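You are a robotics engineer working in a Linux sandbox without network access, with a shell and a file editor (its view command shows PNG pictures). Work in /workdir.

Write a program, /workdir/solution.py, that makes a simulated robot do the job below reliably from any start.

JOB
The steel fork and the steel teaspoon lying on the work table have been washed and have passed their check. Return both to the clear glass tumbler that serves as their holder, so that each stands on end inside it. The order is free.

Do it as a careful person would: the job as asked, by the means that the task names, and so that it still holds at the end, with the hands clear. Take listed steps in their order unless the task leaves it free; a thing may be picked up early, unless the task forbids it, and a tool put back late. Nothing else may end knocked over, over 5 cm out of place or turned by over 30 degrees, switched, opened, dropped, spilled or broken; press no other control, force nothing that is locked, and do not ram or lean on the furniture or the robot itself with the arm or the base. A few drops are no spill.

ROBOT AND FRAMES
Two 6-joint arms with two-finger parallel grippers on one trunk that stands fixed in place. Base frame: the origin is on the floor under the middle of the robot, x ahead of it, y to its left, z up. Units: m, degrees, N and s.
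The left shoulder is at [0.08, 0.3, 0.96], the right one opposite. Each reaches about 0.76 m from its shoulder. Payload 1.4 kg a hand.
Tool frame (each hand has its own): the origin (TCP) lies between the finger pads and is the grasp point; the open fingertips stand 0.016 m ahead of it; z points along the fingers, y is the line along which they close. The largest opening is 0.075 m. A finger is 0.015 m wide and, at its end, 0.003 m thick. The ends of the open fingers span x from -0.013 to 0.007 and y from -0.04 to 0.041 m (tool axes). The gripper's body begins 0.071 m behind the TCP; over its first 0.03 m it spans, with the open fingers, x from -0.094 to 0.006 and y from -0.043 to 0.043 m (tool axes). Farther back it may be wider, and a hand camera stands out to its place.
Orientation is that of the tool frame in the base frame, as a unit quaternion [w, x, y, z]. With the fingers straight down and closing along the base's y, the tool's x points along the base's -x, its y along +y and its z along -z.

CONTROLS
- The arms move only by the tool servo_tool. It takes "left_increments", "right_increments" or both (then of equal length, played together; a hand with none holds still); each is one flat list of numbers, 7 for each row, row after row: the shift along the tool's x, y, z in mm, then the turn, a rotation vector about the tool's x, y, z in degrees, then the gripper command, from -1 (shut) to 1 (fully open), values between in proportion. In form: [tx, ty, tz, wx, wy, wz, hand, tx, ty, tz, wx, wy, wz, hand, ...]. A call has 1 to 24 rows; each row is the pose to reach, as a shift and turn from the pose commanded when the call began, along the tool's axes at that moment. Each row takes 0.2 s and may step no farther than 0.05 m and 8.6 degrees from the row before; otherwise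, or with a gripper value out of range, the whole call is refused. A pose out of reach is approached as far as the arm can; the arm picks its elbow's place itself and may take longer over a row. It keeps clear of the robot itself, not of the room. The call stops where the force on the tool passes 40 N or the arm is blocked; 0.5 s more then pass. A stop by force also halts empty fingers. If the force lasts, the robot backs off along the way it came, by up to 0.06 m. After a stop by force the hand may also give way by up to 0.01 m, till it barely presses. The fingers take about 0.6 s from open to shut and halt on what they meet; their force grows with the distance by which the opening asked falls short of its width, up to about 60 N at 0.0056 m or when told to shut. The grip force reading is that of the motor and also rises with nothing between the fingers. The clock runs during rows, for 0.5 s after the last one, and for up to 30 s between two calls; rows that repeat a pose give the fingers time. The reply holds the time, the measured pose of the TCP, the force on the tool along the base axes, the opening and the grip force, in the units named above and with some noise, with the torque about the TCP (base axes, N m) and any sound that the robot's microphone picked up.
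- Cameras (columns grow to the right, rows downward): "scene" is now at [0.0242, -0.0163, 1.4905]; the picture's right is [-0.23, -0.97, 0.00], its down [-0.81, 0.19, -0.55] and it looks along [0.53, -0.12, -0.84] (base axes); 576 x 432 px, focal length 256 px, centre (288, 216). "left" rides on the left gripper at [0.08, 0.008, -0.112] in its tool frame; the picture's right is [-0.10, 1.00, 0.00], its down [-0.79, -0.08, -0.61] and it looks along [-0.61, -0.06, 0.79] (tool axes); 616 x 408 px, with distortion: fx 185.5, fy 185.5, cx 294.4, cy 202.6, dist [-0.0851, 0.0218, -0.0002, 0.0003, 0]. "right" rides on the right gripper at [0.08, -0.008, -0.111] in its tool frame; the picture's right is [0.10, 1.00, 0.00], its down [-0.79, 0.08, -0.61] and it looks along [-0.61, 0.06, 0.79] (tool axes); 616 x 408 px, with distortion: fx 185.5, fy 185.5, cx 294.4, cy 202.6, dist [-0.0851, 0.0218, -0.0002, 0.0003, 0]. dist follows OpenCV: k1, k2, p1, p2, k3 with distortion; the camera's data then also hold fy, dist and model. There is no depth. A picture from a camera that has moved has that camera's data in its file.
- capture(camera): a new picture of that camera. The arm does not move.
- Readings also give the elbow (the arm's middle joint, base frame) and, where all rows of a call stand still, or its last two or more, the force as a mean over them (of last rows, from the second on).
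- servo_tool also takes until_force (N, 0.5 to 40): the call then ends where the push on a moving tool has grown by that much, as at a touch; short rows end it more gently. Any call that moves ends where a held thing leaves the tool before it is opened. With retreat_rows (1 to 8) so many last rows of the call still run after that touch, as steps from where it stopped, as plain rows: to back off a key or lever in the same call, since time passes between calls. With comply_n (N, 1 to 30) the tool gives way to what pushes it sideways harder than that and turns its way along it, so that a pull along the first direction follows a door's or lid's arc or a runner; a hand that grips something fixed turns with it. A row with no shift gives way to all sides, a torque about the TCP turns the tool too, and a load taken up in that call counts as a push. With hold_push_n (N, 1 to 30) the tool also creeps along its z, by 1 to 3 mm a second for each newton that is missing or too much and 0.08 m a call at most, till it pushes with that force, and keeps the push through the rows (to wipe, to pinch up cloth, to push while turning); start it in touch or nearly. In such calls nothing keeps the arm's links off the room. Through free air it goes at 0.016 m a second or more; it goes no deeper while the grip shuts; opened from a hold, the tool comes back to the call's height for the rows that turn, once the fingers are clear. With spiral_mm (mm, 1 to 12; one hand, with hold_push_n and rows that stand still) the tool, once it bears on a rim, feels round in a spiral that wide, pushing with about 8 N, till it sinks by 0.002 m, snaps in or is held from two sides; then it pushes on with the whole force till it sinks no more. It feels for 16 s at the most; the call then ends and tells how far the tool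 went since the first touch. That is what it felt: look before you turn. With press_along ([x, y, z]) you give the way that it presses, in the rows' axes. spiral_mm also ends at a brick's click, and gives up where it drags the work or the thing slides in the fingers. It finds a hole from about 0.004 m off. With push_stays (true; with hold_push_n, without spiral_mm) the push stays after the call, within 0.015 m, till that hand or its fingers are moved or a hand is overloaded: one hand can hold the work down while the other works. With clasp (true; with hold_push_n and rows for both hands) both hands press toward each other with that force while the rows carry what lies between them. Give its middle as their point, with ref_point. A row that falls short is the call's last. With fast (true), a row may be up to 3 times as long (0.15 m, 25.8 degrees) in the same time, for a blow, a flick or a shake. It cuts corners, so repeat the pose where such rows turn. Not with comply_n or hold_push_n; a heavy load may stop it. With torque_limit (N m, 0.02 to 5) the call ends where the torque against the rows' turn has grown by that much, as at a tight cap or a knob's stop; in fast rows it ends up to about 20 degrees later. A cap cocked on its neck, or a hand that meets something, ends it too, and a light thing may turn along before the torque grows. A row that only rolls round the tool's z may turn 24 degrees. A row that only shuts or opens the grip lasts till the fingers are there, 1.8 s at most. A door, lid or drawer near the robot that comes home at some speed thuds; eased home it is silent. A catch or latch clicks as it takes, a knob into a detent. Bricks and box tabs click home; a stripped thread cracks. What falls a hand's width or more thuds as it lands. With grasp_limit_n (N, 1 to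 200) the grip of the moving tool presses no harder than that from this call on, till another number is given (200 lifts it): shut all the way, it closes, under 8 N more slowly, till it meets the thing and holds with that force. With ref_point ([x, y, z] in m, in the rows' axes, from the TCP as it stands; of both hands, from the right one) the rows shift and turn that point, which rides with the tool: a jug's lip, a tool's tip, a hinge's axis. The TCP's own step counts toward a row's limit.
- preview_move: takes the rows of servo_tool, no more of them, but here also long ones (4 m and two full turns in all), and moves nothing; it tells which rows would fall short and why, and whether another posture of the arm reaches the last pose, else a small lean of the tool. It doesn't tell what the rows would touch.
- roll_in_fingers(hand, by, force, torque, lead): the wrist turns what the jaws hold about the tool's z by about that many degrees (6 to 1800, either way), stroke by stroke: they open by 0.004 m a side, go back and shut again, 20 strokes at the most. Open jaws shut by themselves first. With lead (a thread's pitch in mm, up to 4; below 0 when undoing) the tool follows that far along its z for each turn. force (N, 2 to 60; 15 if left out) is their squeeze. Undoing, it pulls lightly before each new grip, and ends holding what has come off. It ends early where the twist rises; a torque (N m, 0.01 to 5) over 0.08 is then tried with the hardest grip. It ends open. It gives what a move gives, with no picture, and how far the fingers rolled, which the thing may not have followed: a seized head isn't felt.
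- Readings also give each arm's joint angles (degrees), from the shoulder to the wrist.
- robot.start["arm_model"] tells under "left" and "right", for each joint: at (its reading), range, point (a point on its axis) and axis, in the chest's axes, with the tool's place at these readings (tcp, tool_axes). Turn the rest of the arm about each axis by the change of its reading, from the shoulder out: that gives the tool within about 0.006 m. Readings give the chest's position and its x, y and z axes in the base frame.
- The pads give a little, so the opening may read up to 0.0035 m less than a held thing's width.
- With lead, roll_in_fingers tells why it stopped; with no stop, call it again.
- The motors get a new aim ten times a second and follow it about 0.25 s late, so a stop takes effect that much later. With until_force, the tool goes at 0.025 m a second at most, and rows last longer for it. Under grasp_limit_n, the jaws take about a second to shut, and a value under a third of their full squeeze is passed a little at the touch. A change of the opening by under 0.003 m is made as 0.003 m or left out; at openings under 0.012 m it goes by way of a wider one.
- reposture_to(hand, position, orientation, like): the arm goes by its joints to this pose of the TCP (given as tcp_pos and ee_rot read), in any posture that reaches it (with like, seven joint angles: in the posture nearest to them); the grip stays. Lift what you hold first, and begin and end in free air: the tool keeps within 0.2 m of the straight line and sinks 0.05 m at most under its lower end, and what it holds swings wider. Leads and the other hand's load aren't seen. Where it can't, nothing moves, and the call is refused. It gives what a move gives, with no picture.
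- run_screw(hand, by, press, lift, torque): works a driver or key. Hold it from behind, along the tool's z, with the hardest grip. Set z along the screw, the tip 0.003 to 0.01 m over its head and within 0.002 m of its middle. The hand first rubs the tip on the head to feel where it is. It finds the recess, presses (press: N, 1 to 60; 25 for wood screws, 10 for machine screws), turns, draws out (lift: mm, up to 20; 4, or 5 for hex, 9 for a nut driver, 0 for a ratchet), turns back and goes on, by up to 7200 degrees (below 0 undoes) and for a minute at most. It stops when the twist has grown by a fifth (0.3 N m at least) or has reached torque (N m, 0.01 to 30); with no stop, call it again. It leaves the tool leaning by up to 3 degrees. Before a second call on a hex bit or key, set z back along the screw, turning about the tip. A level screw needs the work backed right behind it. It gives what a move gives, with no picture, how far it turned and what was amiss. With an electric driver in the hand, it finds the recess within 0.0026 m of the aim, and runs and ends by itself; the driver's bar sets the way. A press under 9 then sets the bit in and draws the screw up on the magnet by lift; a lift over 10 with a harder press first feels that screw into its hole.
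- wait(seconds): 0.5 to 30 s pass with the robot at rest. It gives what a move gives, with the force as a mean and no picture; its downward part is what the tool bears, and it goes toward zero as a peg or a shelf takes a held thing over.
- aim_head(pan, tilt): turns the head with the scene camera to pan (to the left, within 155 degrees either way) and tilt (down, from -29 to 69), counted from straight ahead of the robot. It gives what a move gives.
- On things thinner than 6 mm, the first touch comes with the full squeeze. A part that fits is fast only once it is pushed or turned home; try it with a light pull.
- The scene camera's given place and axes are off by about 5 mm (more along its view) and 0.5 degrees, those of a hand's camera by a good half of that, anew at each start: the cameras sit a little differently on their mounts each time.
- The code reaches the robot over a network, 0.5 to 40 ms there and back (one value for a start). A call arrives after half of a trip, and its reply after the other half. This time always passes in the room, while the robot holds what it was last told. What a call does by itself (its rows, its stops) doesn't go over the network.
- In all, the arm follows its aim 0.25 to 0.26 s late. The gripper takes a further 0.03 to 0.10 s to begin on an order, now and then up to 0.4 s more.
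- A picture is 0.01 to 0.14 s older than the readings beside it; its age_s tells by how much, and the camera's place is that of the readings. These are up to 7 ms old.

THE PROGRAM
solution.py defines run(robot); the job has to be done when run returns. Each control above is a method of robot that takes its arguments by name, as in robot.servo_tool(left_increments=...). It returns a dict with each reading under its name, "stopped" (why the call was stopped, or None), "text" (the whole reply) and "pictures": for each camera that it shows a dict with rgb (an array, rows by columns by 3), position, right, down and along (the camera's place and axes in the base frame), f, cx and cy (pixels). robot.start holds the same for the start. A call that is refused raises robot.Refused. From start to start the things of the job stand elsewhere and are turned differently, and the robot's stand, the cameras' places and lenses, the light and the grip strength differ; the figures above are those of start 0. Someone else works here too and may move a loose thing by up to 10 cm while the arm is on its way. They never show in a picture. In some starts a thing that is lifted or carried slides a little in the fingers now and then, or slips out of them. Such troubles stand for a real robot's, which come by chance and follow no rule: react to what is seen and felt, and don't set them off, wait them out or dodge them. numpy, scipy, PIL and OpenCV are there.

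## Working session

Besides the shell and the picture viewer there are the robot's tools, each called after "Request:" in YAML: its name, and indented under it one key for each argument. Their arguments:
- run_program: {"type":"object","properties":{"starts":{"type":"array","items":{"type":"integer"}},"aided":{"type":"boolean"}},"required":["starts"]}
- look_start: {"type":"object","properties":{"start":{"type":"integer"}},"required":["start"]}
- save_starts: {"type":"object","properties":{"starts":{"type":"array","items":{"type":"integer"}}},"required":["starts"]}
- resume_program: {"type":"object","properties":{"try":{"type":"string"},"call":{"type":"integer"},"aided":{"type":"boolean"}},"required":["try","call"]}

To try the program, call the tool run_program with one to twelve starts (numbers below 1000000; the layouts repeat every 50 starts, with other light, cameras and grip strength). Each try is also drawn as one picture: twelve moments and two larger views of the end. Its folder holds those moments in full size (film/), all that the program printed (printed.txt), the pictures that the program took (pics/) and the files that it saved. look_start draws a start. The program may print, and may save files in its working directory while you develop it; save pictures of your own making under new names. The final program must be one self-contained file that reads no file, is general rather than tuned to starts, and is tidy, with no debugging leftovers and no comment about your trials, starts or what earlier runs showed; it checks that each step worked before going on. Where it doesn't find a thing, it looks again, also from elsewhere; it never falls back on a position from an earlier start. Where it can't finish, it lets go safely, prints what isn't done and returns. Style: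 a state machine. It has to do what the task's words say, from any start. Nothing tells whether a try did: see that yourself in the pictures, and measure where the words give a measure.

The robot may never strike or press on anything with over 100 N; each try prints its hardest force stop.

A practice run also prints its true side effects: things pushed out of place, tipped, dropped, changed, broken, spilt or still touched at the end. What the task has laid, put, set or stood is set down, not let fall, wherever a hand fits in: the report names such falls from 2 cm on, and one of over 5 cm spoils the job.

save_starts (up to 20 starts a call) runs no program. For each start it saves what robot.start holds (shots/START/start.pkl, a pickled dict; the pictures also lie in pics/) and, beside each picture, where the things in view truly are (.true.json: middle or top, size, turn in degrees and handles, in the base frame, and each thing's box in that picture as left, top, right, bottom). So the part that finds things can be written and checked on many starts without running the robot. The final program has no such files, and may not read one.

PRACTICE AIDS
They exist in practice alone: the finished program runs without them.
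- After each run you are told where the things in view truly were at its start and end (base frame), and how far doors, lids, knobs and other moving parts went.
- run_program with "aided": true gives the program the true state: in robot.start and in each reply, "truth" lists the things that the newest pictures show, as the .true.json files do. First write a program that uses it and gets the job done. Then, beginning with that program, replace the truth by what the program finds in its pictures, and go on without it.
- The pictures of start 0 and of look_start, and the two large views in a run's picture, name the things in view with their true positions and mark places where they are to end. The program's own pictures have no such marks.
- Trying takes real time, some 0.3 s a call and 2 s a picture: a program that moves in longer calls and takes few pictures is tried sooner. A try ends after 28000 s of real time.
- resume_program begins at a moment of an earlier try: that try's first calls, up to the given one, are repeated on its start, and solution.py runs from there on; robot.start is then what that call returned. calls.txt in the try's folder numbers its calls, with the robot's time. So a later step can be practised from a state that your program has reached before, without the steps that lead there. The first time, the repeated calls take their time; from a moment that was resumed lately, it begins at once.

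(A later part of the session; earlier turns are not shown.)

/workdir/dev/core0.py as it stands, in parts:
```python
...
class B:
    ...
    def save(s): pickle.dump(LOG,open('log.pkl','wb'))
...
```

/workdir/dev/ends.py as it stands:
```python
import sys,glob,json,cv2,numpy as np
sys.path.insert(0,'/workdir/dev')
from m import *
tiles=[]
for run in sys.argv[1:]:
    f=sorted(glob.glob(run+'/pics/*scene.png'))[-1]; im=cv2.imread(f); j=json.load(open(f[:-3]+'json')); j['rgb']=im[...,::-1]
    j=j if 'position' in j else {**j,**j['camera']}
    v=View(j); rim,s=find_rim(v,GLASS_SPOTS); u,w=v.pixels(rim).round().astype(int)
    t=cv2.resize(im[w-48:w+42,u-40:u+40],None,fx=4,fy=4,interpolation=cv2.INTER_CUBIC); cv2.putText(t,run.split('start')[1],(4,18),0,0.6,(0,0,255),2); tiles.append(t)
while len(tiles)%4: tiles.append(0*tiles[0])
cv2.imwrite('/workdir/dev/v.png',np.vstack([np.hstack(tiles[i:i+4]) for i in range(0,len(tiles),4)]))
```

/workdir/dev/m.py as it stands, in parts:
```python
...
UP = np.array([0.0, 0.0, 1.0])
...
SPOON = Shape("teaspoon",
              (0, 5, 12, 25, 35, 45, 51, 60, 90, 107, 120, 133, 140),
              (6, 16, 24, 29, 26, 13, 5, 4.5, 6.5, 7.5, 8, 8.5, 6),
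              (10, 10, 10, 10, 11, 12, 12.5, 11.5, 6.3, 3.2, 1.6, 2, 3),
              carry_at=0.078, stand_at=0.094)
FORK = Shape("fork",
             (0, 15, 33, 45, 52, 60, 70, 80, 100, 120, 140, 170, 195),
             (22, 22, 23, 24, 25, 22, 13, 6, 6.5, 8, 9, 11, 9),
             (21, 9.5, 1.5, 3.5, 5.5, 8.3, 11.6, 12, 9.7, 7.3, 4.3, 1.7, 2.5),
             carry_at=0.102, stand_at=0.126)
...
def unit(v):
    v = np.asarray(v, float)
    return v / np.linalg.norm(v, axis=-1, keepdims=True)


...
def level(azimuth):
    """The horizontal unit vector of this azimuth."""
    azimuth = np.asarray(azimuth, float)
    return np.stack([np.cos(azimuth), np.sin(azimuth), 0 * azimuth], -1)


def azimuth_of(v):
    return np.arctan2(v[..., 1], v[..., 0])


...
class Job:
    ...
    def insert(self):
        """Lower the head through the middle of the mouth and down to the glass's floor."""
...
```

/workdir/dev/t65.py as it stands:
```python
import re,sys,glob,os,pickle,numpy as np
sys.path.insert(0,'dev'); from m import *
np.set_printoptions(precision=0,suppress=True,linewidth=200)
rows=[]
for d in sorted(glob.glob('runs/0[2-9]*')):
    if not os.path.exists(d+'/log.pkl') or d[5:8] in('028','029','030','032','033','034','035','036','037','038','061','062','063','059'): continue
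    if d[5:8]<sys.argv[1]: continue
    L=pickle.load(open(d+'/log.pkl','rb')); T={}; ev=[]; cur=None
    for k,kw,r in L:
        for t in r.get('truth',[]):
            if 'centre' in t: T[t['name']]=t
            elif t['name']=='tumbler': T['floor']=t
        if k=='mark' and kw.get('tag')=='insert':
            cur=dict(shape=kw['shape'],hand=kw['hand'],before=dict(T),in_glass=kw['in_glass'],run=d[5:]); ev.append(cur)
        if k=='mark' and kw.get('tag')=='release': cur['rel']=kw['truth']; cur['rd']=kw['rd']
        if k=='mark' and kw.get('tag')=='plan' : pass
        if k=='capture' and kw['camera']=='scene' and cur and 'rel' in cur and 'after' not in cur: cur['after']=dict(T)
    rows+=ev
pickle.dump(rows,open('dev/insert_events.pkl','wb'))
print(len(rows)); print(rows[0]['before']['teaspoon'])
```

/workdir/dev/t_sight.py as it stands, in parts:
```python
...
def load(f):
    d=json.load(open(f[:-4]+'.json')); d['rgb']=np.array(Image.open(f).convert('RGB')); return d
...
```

```bash
cd /workdir && python dev/ends.py runs/066* && grep -il "fall\|fell\|drop" runs/066*/printed.txt; ls runs/066_start448
```

```text
calls.txt
film
film.png
pics
printed.txt
solution.py
```

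View /workdir/dev/v.png

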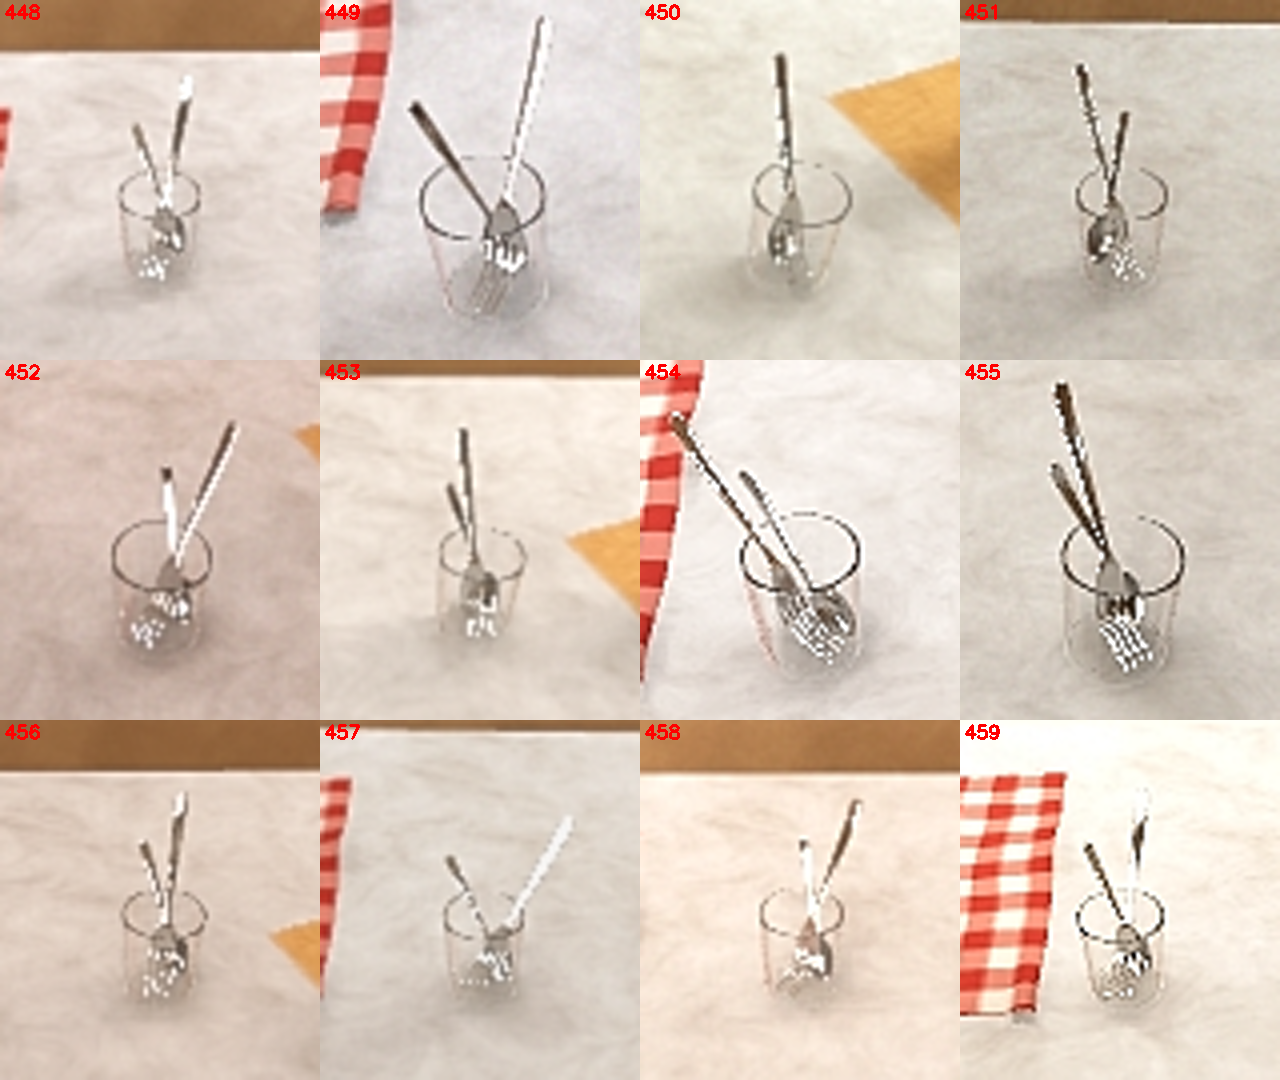

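```bash
cd /workdir && python dev/t65.py 045 >/dev/null; cat > dev/t67.py <<'EOF'
import sys,pickle,numpy as np
sys.path.insert(0,'dev'); from m import *
np.set_printoptions(precision=0,suppress=True,linewidth=200)
rows=pickle.load(open('dev/insert_events.pkl','rb'))
def geo(T,name,hand):
    sh=FORK if name=='fork' else SPOON
    t=T[name]; c=np.array(t['centre']); g=np.array(T['floor']['top']); d=unit(c-t['handles'][0])
    a=level(azimuth_of(g-[0.06,0.3 if hand=='left' else -0.3,0])); l=np.cross(UP,a)
    tip=c+d*sh.length/2-g
    return np.array([tip@a,tip@l,tip[2]])*1000,np.degrees(np.arcsin(-d[2])),np.degrees(np.arctan2(-d@l,-d@a)),c[2]
S=[]
for e in rows:
    if e['shape']=='fork' and e['in_glass']:
        try:
            sp=geo(e['before'],'teaspoon',e['hand'])
        except Exception as x: continue
        if 'rel' not in e: S.append((99,f"{e['run']} {e['hand'][0]} spoon {sp[0]} {sp[1]:.0f} az{sp[2]:.0f}  NO RELEASE")); continue
        r=geo(e['rel'],'fork',e['hand']); a=geo(e['after'],'fork',e['hand']) if 'after' in e else r
        S.append((r[0][2],f"{e['run']} {e['hand'][0]} spoon {sp[0]} {sp[1]:.0f} az{sp[2]:.0f} | rel {r[0]} {r[1]:.0f} | end z{a[3]:.3f}"))
for s in sorted(S): print(s[1])
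print(len(S))
EOF
python dev/t67.py
```

```text
064_start536 l spoon [-28. -12.   0.] 53 az29 | rel [-0. 15. -0.] 84 | end z0.992
058_start436 l spoon [-7. -1.  1.] 66 az-59 | rel [-21.  17.   1.] 86 | end z0.991
065_start586 l spoon [ 23. -23.   2.] 48 az140 | rel [-10.  18.   2.] 86 | end z0.993
065_start555 r spoon [-30.  -6.  -1.] 53 az10 | rel [-30.  -1.   2.] 69 | end z0.990
065_start533 r spoon [-29.   0.  -1.] 54 az-1 | rel [-7. -2.  3.] 78 | end z0.993
065_start565 r spoon [-26.   6.  -3.] 55 az-12 | rel [-14.   5.   3.] 73 | end z0.992
064_start506 l spoon [-14. -23.  -2.] 55 az56 | rel [-31.  -7.   3.] 74 | end z0.990
064_start546 l spoon [-13. -25.  -2.] 54 az59 | rel [-30.  -4.   4.] 68 | end z0.990
064_start540 l spoon [-30.   1.  -0.] 52 az-3 | rel [-29.   4.   4.] 70 | end z0.994
064_start504 r spoon [-28.  -2.  -2.] 55 az2 | rel [-33.  -4.   4.] 63 | end z0.992
065_start559 l spoon [-17. -23.  -2.] 54 az50 | rel [-30.   1.   5.] 68 | end z0.990
065_start558 r spoon [23. 17. -1.] 55 az-157 | rel [17.  8.  5.] 75 | end z0.992
065_start592 l spoon [-17. -24.   0.] 53 az62 | rel [-26.   1.   5.] 74 | end z0.990
064_start501 r spoon [-29.  -7.  -1.] 53 az3 | rel [-30.  -2.   7.] 69 | end z0.994
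064_start500 r spoon [-28.  -3.  -1.] 54 az7 | rel [-30.  -3.   8.] 70 | end z0.994
065_start595 l spoon [-18. -24.  -1.] 53 az51 | rel [-22.  -6.   9.] 69 | end z0.990
065_start598 l spoon [-13. -25.   1.] 54 az44 | rel [-29.  -8.  10.] 69 | end z0.990
065_start578 r spoon [-29.  -1.   0.] 53 az9 | rel [-32.  -2.  19.] 72 | end z0.992
065_start580 r spoon [-31.   4.   1.] 51 az3 | rel [-15.   4.  24.] 76 | end z0.991
064_start518 r spoon [-28.  -7.  -1.] 54 az3 | rel [-18.  -4.  24.] 73 | end z0.991
064_start502 l spoon [ -7. -27.  -2.] 55 az74 | rel [-21. -12.  24.] 69 | end z0.990
058_start440 l spoon [-26.  -5.  -3.] 55 az11 | rel [-29.   2.  24.] 71 | end z0.995
049_start418 r spoon [-30.  -4.   1.] 52 az3 | rel [-20.  -7.  24.] 70 | end z0.992
065_start579 r spoon [-30.  -3.  -1.] 53 az8 | rel [-30.  -3.  25.] 65 | end z1.025
064_start505 r spoon [-16. -24.   0.] 54 az35 | rel [-14.  -2.  25.] 69 | end z0.998
064_start503 r spoon [-28.   1.  -2.] 55 az0 | rel [-13.  -2.  35.] 74 | end z0.994
064_start505 r spoon [-30.  -3.  -1.] 53 az10  NO RELEASE
064_start533 l spoon [-20. -21.  -1.] 54 az46  NO RELEASE
065_start598 l spoon [-19. -19.  -2.] 55 az50  NO RELEASE
29
```

Request:
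run_program:
  starts: [460,461,462,463,464,465,466,467,468,469,470,471]

```text
start 460: the program ran to its end; ended at 133 s after 69 calls; force stops 0; side effects: none; picture: runs/067_start460/film.png
truly, at the start (base frame, m): fork middle [0.497, 0.114, 0.911], turned 37.0 degrees; tumbler top [0.698, 0.114, 0.912], turned -107.0 degrees; teaspoon middle [0.499, -0.169, 0.907], turned 97.0 degrees; cutlery drawer middle [0.506, 0.127, 0.768], slid to 0.0 (shut 0.0, open 0.34); utensil drawer middle [0.506, -0.45, 0.768], slid to 0.0 (shut 0.0, open 0.34); tumbler middle [0.698, 0.114, 0.946], turned -107.0 degrees
truly, at the end (base frame, m): fork middle [0.724, 0.098, 0.991], turned 153.0 degrees; teaspoon middle [0.725, 0.115, 0.975], turned -123.0 degrees; utensil drawer middle [0.506, -0.45, 0.768], slid to 0.0 (shut 0.0, open 0.34)
truly, parts that move: cutlery drawer slides from 0 (shut) to 340 (open) mm: 0 at the start, 0 to 0 on the way, 0 at the end; utensil drawer slides from 0 (shut) to 340 (open) mm: 0 at the start, 0 to 0 on the way, 0 at the end; wire clamp lever turns from 0 (shut) to 155 (open) degrees: -0 at the start, -0 to -0 on the way, -0 at the end; wire clamp bow slides from 0 (shut) to 9 (open) mm: 1.5 at the start, 1.5 to 1.5 on the way, 1.5 at the end; wooden jar lid turns from 0 (shut) to 125 (open) degrees: -0 at the start, -0 to -0 on the way, -0 at the end; wire clamp loop turns from 0 (shut) to 235 (open) degrees: -0.3 at the start, -0.3 to -0.3 on the way, -0.3 at the end
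The teaspoon stands in the glass.
The fork stands in the glass.

start 461: the program ran to its end; ended at 231 s after 128 calls; force stops 0; side effects: none; picture: runs/067_start461/film.png
truly, at the start (base frame, m): fork middle [0.459, 0.101, 0.911], turned -6.0 degrees; tumbler top [0.572, -0.036, 0.912], turned 112.0 degrees; teaspoon middle [0.398, -0.055, 0.907], turned 159.0 degrees; cutlery drawer middle [0.506, 0.127, 0.768], slid to 0.0 (shut 0.0, open 0.34); utensil drawer middle [0.506, -0.45, 0.768], slid to 0.0 (shut 0.0, open 0.34); tumbler middle [0.572, -0.036, 0.946], turned 112.0 degrees
truly, at the end (base frame, m): fork middle [0.597, -0.018, 0.99], turned -146.0 degrees; teaspoon middle [0.599, -0.027, 0.975], turned 146.0 degrees; utensil drawer middle [0.506, -0.45, 0.768], slid to 0.0 (shut 0.0, open 0.34)
truly, parts that move: cutlery drawer slides from 0 (shut) to 340 (open) mm: 0 at the start, 0 to 0 on the way, 0 at the end; utensil drawer slides from 0 (shut) to 340 (open) mm: 0 at the start, 0 to 0 on the way, 0 at the end; wire clamp lever turns from 0 (shut) to 155 (open) degrees: -0 at the start, -0 to -0 on the way, -0 at the end; wire clamp bow slides from 0 (shut) to 9 (open) mm: 1.5 at the start, 1.5 to 1.5 on the way, 1.5 at the end; wooden jar lid turns from 0 (shut) to 125 (open) degrees: -0 at the start, -0 to -0 on the way, -0 at the end
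Setback in step 'pinch': the right hand was stopped: stopped in row 7 (right hand): the held thing left the tool; the commanded pose is now the measured one
Setback in step 'sight': the right hand was stopped: stopped in row 6 (right hand): the held thing left the tool; the commanded pose is now the measured one
The teaspoon stands in the glass.
The fork stands in the glass.

start 462: the program ran to its end; ended at 193 s after 113 calls; force stops 0; side effects: none; picture: runs/067_start462/film.png
truly, at the start (base frame, m): fork middle [0.488, 0.146, 0.911], turned -159.0 degrees; tumbler top [0.709, 0.026, 0.912], turned -48.0 degrees; teaspoon middle [0.509, -0.023, 0.907], turned 127.0 degrees; cutlery drawer middle [0.556, 0.127, 0.768], slid to 0.0 (shut 0.0, open 0.34); utensil drawer middle [0.556, -0.45, 0.768], slid to 0.0 (shut 0.0, open 0.34)
truly, at the end (base frame, m): fork middle [0.733, 0.01, 0.993], turned 152.0 degrees; tumbler top [0.709, 0.026, 0.912], turned -48.0 degrees; teaspoon middle [0.732, 0.013, 0.973], turned 101.0 degrees
truly, parts that move: cutlery drawer slides from 0 (shut) to 340 (open) mm: 0 at the start, 0 to 0 on the way, 0 at the end; utensil drawer slides from 0 (shut) to 340 (open) mm: 0 at the start, 0 to 0 on the way, 0 at the end; wire clamp lever turns from 0 (shut) to 155 (open) degrees: -0 at the start, -0 to -0 on the way, -0 at the end; wooden jar lid turns from 0 (shut) to 125 (open) degrees: -0 at the start, -0 to -0 on the way, -0 at the end; wire clamp bow slides from 0 (shut) to 9 (open) mm: 1.5 at the start, 1.5 to 1.5 on the way, 1.5 at the end
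The teaspoon stands in the glass.
The fork stands in the glass.

start 463: the program ran to its end; ended at 122 s after 68 calls; force stops 0; side effects: none; picture: runs/067_start463/film.png
truly, at the start (base frame, m): fork middle [0.411, 0.077, 0.911], turned -120.0 degrees; tumbler top [0.614, 0.146, 0.912], turned -104.0 degrees; teaspoon middle [0.525, 0.004, 0.907], turned -84.0 degrees; tumbler middle [0.614, 0.146, 0.946], turned -104.0 degrees; cutlery drawer middle [0.506, 0.127, 0.768], slid to 0.0 (shut 0.0, open 0.34); utensil drawer middle [0.506, -0.45, 0.768], slid to 0.0 (shut 0.0, open 0.34)
truly, at the end (base frame, m): fork middle [0.642, 0.141, 0.993], turned 165.0 degrees; tumbler top [0.614, 0.146, 0.912], turned -104.0 degrees; teaspoon middle [0.639, 0.137, 0.973], turned -150.0 degrees; utensil drawer middle [0.506, -0.45, 0.768], slid to 0.0 (shut 0.0, open 0.34)
truly, parts that move: cutlery drawer slides from 0 (shut) to 340 (open) mm: 0 at the start, 0 to 0 on the way, 0 at the end; utensil drawer slides from 0 (shut) to 340 (open) mm: 0 at the start, 0 to 0 on the way, 0 at the end; wire clamp lever turns from 0 (shut) to 155 (open) degrees: -0 at the start, -0 to -0 on the way, -0 at the end; wire clamp bow slides from 0 (shut) to 9 (open) mm: 1.5 at the start, 1.5 to 1.5 on the way, 1.5 at the end
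The teaspoon stands in the glass.
The fork stands in the glass.

start 464: the program ran to its end; ended at 145 s after 87 calls; force stops 0; side effects: none; picture: runs/067_start464/film.png
truly, at the start (base frame, m): fork middle [0.35, 0.243, 0.911], turned 51.0 degrees; tumbler top [0.549, 0.105, 0.912], turned 172.0 degrees; teaspoon middle [0.466, -0.073, 0.907], turned -141.0 degrees; tumbler middle [0.549, 0.105, 0.946], turned 172.0 degrees; utensil drawer middle [0.506, -0.5, 0.768], slid to 0.0 (shut 0.0, open 0.34); cutlery drawer middle [0.506, 0.077, 0.768], slid to 0.0 (shut 0.0, open 0.34)
truly, at the end (base frame, m): fork middle [0.569, 0.079, 0.992], turned 137.0 degrees; tumbler top [0.549, 0.105, 0.912], turned 172.0 degrees; teaspoon middle [0.571, 0.116, 0.973], turned -102.0 degrees; utensil drawer middle [0.506, -0.5, 0.768], slid to 0.0 (shut 0.0, open 0.34)
truly, parts that move: utensil drawer slides from 0 (shut) to 340 (open) mm: 0 at the start, 0 to 0 on the way, 0 at the end; cutlery drawer slides from 0 (shut) to 340 (open) mm: 0 at the start, 0 to 0 on the way, 0 at the end; wire clamp bow slides from 0 (shut) to 9 (open) mm: 1.5 at the start, 1.5 to 1.5 on the way, 1.5 at the end; wire clamp lever turns from 0 (shut) to 155 (open) degrees: -0 at the start, -0 to -0 on the way, -0 at the end; wooden jar lid turns from 0 (shut) to 125 (open) degrees: -0 at the start, -0 to -0 on the way, -0 at the end
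The teaspoon stands in the glass.
The fork stands in the glass.

start 465: the program ran to its end; ended at 269 s after 136 calls; force stops 0; side effects: none; picture: runs/067_start465/film.png
truly, at the start (base frame, m): fork middle [0.427, 0.056, 0.911], turned -72.0 degrees; tumbler top [0.761, -0.084, 0.912], turned 2.0 degrees; teaspoon middle [0.595, -0.109, 0.907], turned 42.0 degrees; cutlery drawer middle [0.556, 0.077, 0.768], slid to 0.0 (shut 0.0, open 0.34); utensil drawer middle [0.556, -0.5, 0.768], slid to 0.0 (shut 0.0, open 0.34)
truly, at the end (base frame, m): fork middle [0.792, -0.071, 0.993], turned -171.0 degrees; tumbler top [0.761, -0.084, 0.912], turned 2.0 degrees; teaspoon middle [0.773, -0.092, 0.968], turned 170.0 degrees; utensil drawer middle [0.556, -0.5, 0.768], slid to 0.0 (shut 0.0, open 0.34)
truly, parts that move: cutlery drawer slides from 0 (shut) to 340 (open) mm: 0 at the start, 0 to 0 on the way, 0 at the end; utensil drawer slides from 0 (shut) to 340 (open) mm: 0 at the start, 0 to 0 on the way, 0 at the end; wire clamp lever turns from 0 (shut) to 155 (open) degrees: -0 at the start, -0 to -0 on the way, -0 at the end; wooden jar lid turns from 0 (shut) to 125 (open) degrees: -0 at the start, -0 to -0 on the way, -0 at the end; wire clamp loop turns from 0 (shut) to 235 (open) degrees: -0.3 at the start, -0.3 to -0.3 on the way, -0.3 at the end; wire clamp bow slides from 0 (shut) to 9 (open) mm: 1.5 at the start, 1.5 to 1.5 on the way, 1.5 at the end
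Setback in step 'approach': the teaspoon is not where it was seen
The teaspoon stands in the glass.
The fork stands in the glass.

start 466: the program ran to its end; ended at 181 s after 100 calls; force stops 0; side effects: none; picture: runs/067_start466/film.png
truly, at the start (base frame, m): fork middle [0.494, 0.064, 0.911], turned 140.0 degrees; tumbler top [0.733, -0.176, 0.912], turned 101.0 degrees; teaspoon middle [0.438, -0.217, 0.907], turned 113.0 degrees; utensil drawer middle [0.606, -0.55, 0.768], slid to 0.0 (shut 0.0, open 0.34); cutlery drawer middle [0.606, 0.027, 0.768], slid to 0.0 (shut 0.0, open 0.34); tumbler middle [0.733, -0.176, 0.946], turned 101.0 degrees
truly, at the end (base frame, m): fork middle [0.762, -0.169, 0.991], turned -168.0 degrees; tumbler top [0.733, -0.176, 0.912], turned 101.0 degrees; teaspoon middle [0.761, -0.17, 0.975], turned 143.0 degrees
truly, parts that move: utensil drawer slides from 0 (shut) to 340 (open) mm: 0 at the start, 0 to 0 on the way, 0 at the end; cutlery drawer slides from 0 (shut) to 340 (open) mm: 0 at the start, 0 to 0 on the way, 0 at the end; wire clamp lever turns from 0 (shut) to 155 (open) degrees: -0 at the start, -0 to -0 on the way, -0 at the end; wire clamp bow slides from 0 (shut) to 9 (open) mm: 1.5 at the start, 1.5 to 1.5 on the way, 1.5 at the end; wire clamp loop turns from 0 (shut) to 235 (open) degrees: -0.3 at the start, -0.3 to -0.3 on the way, -0.3 at the end; wooden jar lid turns from 0 (shut) to 125 (open) degrees: -0 at the start, -0 to -0 on the way, -0 at the end
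The teaspoon stands in the glass.
The fork stands in the glass.

start 467: the program ran to its end; ended at 273 s after 143 calls; force stops 0; side effects: none; picture: runs/067_start467/film.png
truly, at the start (base frame, m): fork middle [0.451, 0.126, 0.911], turned 48.0 degrees; tumbler top [0.753, -0.033, 0.912], turned -25.0 degrees; teaspoon middle [0.458, -0.1, 0.907], turned 61.0 degrees; utensil drawer middle [0.506, -0.5, 0.768], slid to 0.0 (shut 0.0, open 0.34); cutlery drawer middle [0.506, 0.077, 0.768], slid to 0.0 (shut 0.0, open 0.34)
truly, at the end (base frame, m): fork middle [0.775, -0.022, 0.994], turned -151.0 degrees; tumbler top [0.753, -0.033, 0.912], turned -25.0 degrees; utensil drawer middle [0.506, -0.5, 0.768], slid to 0.0 (shut 0.0, open 0.34)
truly, parts that move: utensil drawer slides from 0 (shut) to 340 (open) mm: 0 at the start, 0 to 0 on the way, 0 at the end; cutlery drawer slides from 0 (shut) to 340 (open) mm: 0 at the start, 0 to 0 on the way, 0 at the end; wire clamp lever turns from 0 (shut) to 155 (open) degrees: -0 at the start, -0 to -0 on the way, -0 at the end; wire clamp bow slides from 0 (shut) to 9 (open) mm: 1.5 at the start, 1.5 to 1.5 on the way, 1.5 at the end; wooden jar lid turns from 0 (shut) to 125 (open) degrees: -0 at the start, -0 to -0 on the way, -0 at the end; wire clamp loop turns from 0 (shut) to 235 (open) degrees: -0.3 at the start, -0.3 to -0.3 on the way, -0.3 at the end
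Setback in step 'lay': the left hand was stopped: stopped in row 8 (left hand): the held thing left the tool; the commanded pose is now the measured one
The teaspoon stands in the glass.
The fork stands in the glass.

start 468: the program ran to its end; ended at 248 s after 127 calls; force stops 0; side effects: none; picture: runs/067_start468/film.png
truly, at the start (base frame, m): fork middle [0.59, 0.122, 0.911], turned 13.0 degrees; tumbler top [0.768, -0.087, 0.912], turned 160.0 degrees; teaspoon middle [0.576, -0.116, 0.907], turned -16.0 degrees; cutlery drawer middle [0.556, 0.077, 0.768], slid to 0.0 (shut 0.0, open 0.34); utensil drawer middle [0.556, -0.5, 0.768], slid to 0.0 (shut 0.0, open 0.34)
truly, at the end (base frame, m): fork middle [0.788, -0.085, 0.998], turned -171.0 degrees; tumbler top [0.768, -0.087, 0.912], turned 160.0 degrees; teaspoon middle [0.797, -0.083, 0.978], turned -164.0 degrees; utensil drawer middle [0.556, -0.5, 0.768], slid to 0.0 (shut 0.0, open 0.34)
truly, parts that move: cutlery drawer slides from 0 (shut) to 340 (open) mm: 0 at the start, 0 to 0 on the way, 0 at the end; utensil drawer slides from 0 (shut) to 340 (open) mm: 0 at the start, 0 to 0 on the way, 0 at the end; wooden jar lid turns from 0 (shut) to 125 (open) degrees: -0 at the start, -0 to -0 on the way, -0 at the end; wire clamp lever turns from 0 (shut) to 155 (open) degrees: -0 at the start, -0 to -0 on the way, -0 at the end; wire clamp bow slides from 0 (shut) to 9 (open) mm: 1.5 at the start, 1.5 to 1.5 on the way, 1.5 at the end
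Setback in step 'lay': the right hand was stopped: stopped in row 2 (right hand): the held thing left the tool; the commanded pose is now the measured one
The teaspoon stands in the glass.
The fork stands in the glass.

start 469: the program ran to its end; ended at 115 s after 65 calls; force stops 0; side effects: none; picture: runs/067_start469/film.png
truly, at the start (base frame, m): fork middle [0.352, 0.159, 0.911], turned 92.0 degrees; tumbler top [0.554, 0.038, 0.912], turned -55.0 degrees; teaspoon middle [0.437, -0.23, 0.907], turned -144.0 degrees; tumbler middle [0.554, 0.038, 0.946], turned -55.0 degrees; utensil drawer middle [0.506, -0.5, 0.768], slid to 0.0 (shut 0.0, open 0.34); cutlery drawer middle [0.506, 0.077, 0.768], slid to 0.0 (shut 0.0, open 0.34)
truly, at the end (base frame, m): fork middle [0.581, 0.023, 0.99], turned 153.0 degrees; tumbler top [0.554, 0.038, 0.912], turned -55.0 degrees; teaspoon middle [0.583, 0.031, 0.976], turned -146.0 degrees; utensil drawer middle [0.506, -0.5, 0.768], slid to 0.0 (shut 0.0, open 0.34)
truly, parts that move: utensil drawer slides from 0 (shut) to 340 (open) mm: 0 at the start, 0 to 0 on the way, 0 at the end; cutlery drawer slides from 0 (shut) to 340 (open) mm: 0 at the start, 0 to 0 on the way, 0 at the end; wire clamp lever turns from 0 (shut) to 155 (open) degrees: -0 at the start, -0 to -0 on the way, -0 at the end; wire clamp bow slides from 0 (shut) to 9 (open) mm: 1.5 at the start, 1.5 to 1.5 on the way, 1.5 at the end; wooden jar lid turns from 0 (shut) to 125 (open) degrees: -0 at the start, -0 to -0 on the way, -0 at the end; wire clamp loop turns from 0 (shut) to 235 (open) degrees: -0.3 at the start, -0.3 to -0.3 on the way, -0.3 at the end
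The teaspoon stands in the glass.
The fork stands in the glass.

start 470: the program ran to its end; ended at 206 s after 113 calls; force stops 0; side effects: none; picture: runs/067_start470/film.png
truly, at the start (base frame, m): fork middle [0.611, 0.333, 0.911], turned -76.0 degrees; tumbler top [0.662, -0.044, 0.912], turned 98.0 degrees; teaspoon middle [0.466, -0.061, 0.907], turned 0.0 degrees; utensil drawer middle [0.606, -0.45, 0.768], slid to 0.0 (shut 0.0, open 0.34); cutlery drawer middle [0.606, 0.127, 0.768], slid to 0.0 (shut 0.0, open 0.34); tumbler middle [0.662, -0.044, 0.946], turned 98.0 degrees
truly, at the end (base frame, m): fork middle [0.686, -0.064, 0.991], turned 145.0 degrees; tumbler top [0.662, -0.044, 0.912], turned 98.0 degrees; teaspoon middle [0.69, -0.052, 0.976], turned -146.0 degrees
truly, parts that move: utensil drawer slides from 0 (shut) to 340 (open) mm: 0 at the start, 0 to 0 on the way, 0 at the end; cutlery drawer slides from 0 (shut) to 340 (open) mm: 0 at the start, 0 to 0 on the way, 0 at the end; wire clamp lever turns from 0 (shut) to 155 (open) degrees: -0 at the start, -0 to -0 on the way, -0 at the end; wire clamp bow slides from 0 (shut) to 9 (open) mm: 1.5 at the start, 1.5 to 1.5 on the way, 1.5 at the end; wooden jar lid turns from 0 (shut) to 125 (open) degrees: -0 at the start, -0 to -0 on the way, -0 at the end
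The teaspoon stands in the glass.
The fork stands in the glass.

start 471: the program ran to its end; ended at 117 s after 67 calls; force stops 0; side effects: none; picture: runs/067_start471/film.png
truly, at the start (base frame, m): fork middle [0.386, 0.151, 0.911], turned 138.0 degrees; tumbler top [0.569, -0.063, 0.912], turned -38.0 degrees; teaspoon middle [0.416, -0.069, 0.907], turned -82.0 degrees; utensil drawer middle [0.506, -0.5, 0.768], slid to 0.0 (shut 0.0, open 0.34); cutlery drawer middle [0.506, 0.077, 0.768], slid to 0.0 (shut 0.0, open 0.34)
truly, at the end (base frame, m): fork middle [0.595, -0.08, 0.99], turned 149.0 degrees; teaspoon middle [0.596, -0.074, 0.976], turned -154.0 degrees; utensil drawer middle [0.506, -0.5, 0.768], slid to 0.0 (shut 0.0, open 0.34)
truly, parts that move: utensil drawer slides from 0 (shut) to 340 (open) mm: 0 at the start, 0 to 0 on the way, 0 at the end; cutlery drawer slides from 0 (shut) to 340 (open) mm: 0 at the start, 0 to 0 on the way, 0 at the end; wire clamp bow slides from 0 (shut) to 9 (open) mm: 1.5 at the start, 1.5 to 1.5 on the way, 1.5 at the end; wire clamp lever turns from 0 (shut) to 155 (open) degrees: -0 at the start, -0 to -0 on the way, -0 at the end; wooden jar lid turns from 0 (shut) to 125 (open) degrees: -0 at the start, -0 to -0 on the way, -0 at the end
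The teaspoon stands in the glass.
The fork stands in the glass.
```

```bash
cd /workdir && python dev/ends.py runs/067*
```

```text
(no output)
```

View /workdir/dev/v.png

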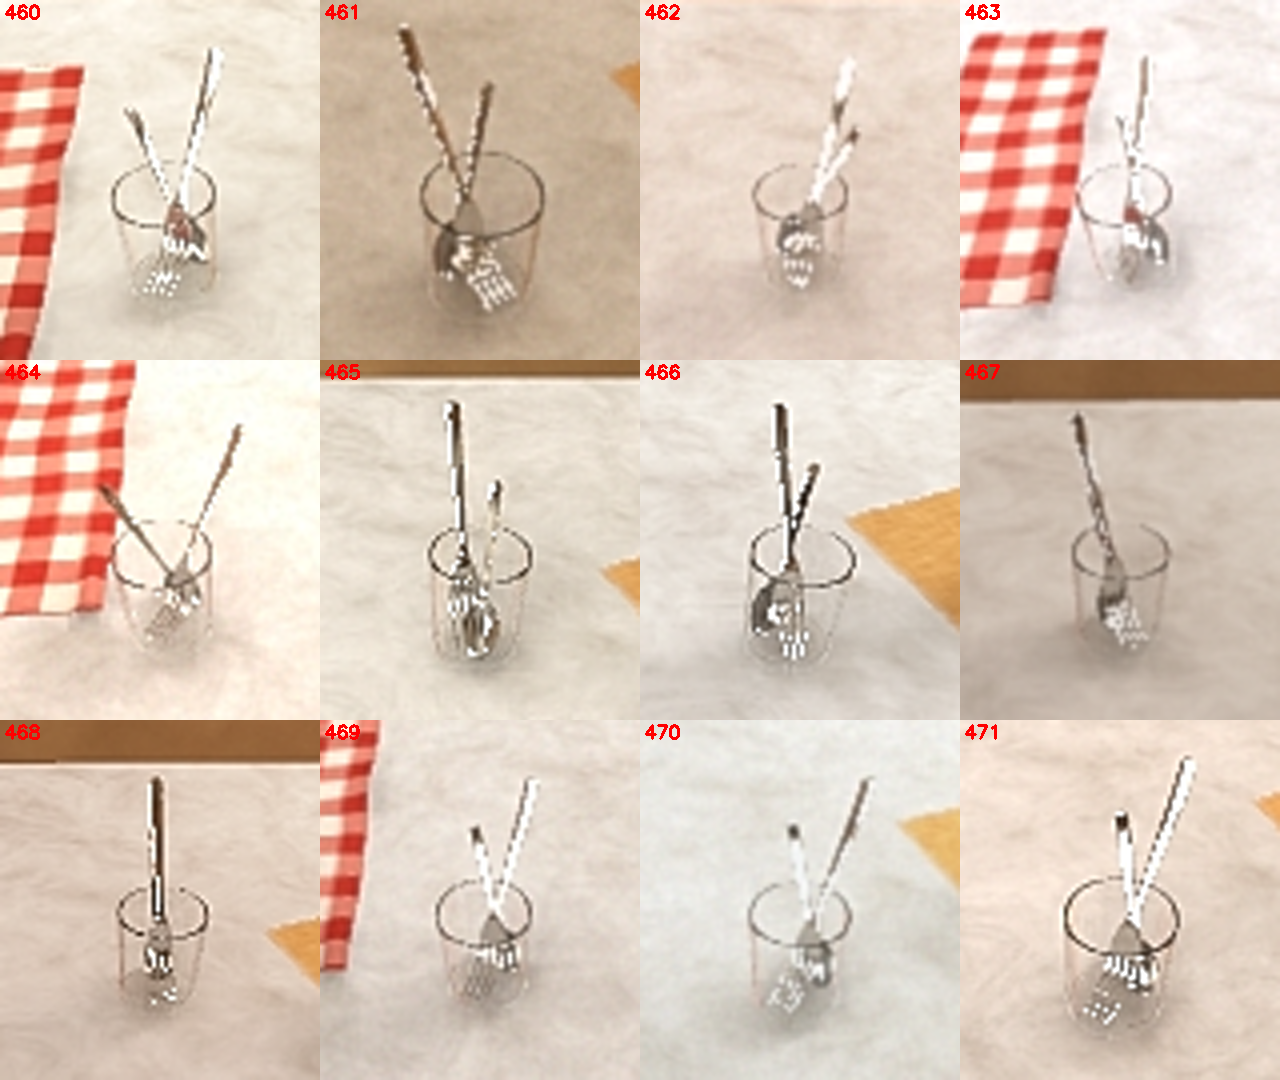

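View /workdir/runs/067_start467/film.png

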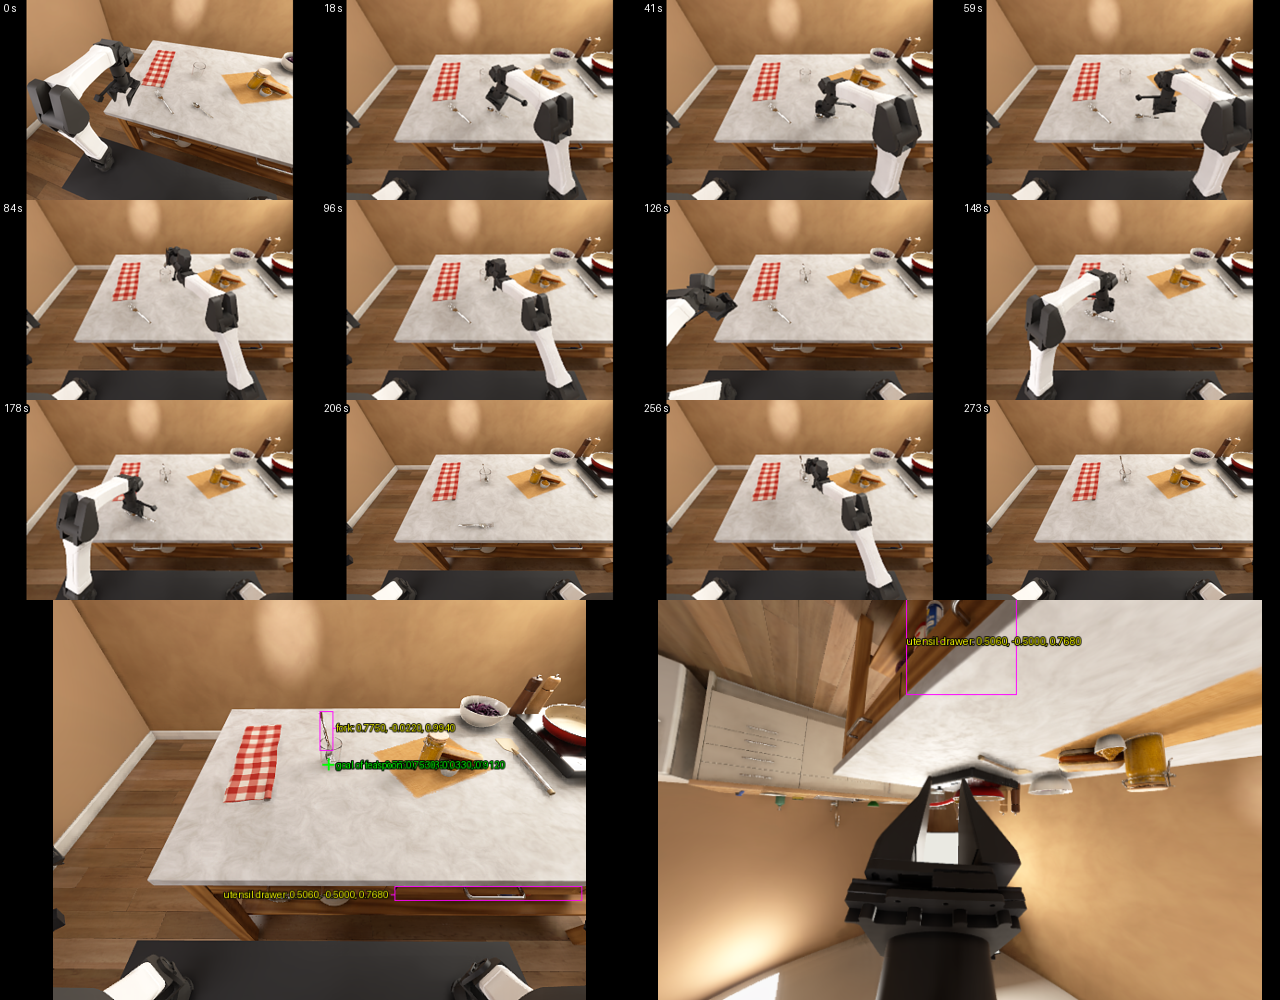

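```bash
cd /workdir && ls runs/067_start467/pics | grep png | tail -5; ls runs/067_start467/film | tail -4; python - <<'EOF'
import glob,json,numpy as np
from PIL import Image
fs=sorted(glob.glob('/workdir/runs/067_start467/pics/*scene.png'))[-3:]
ims=[]
for f in fs:
    c=json.load(open(f[:-4]+'.json'))
    d=np.array([0.753,-0.033,0.99])-c['position']
    u=c['cx']+c['f']*(d@c['right'])/(d@c['along']); v=c['cy']+c['f']*(d@c['down'])/(d@c['along'])
    ims.append(Image.open(f).crop((int(u)-25,int(v)-40,int(u)+25,int(v)+30)).resize((400,560),Image.BICUBIC))
W=Image.new('RGB',(1200,560))
for i,m in enumerate(ims): W.paste(m,(400*i,0))
W.save('/workdir/dev/v2.png'); print(fs)
EOF
```

```text
138_right.png
145_right.png
150_right.png
154_scene.png
172_scene.png
08_178s.png
09_206s.png
10_256s.png
11_273s.png
['/workdir/runs/067_start467/pics/135_scene.png', '/workdir/runs/067_start467/pics/154_scene.png', '/workdir/runs/067_start467/pics/172_scene.png']
```

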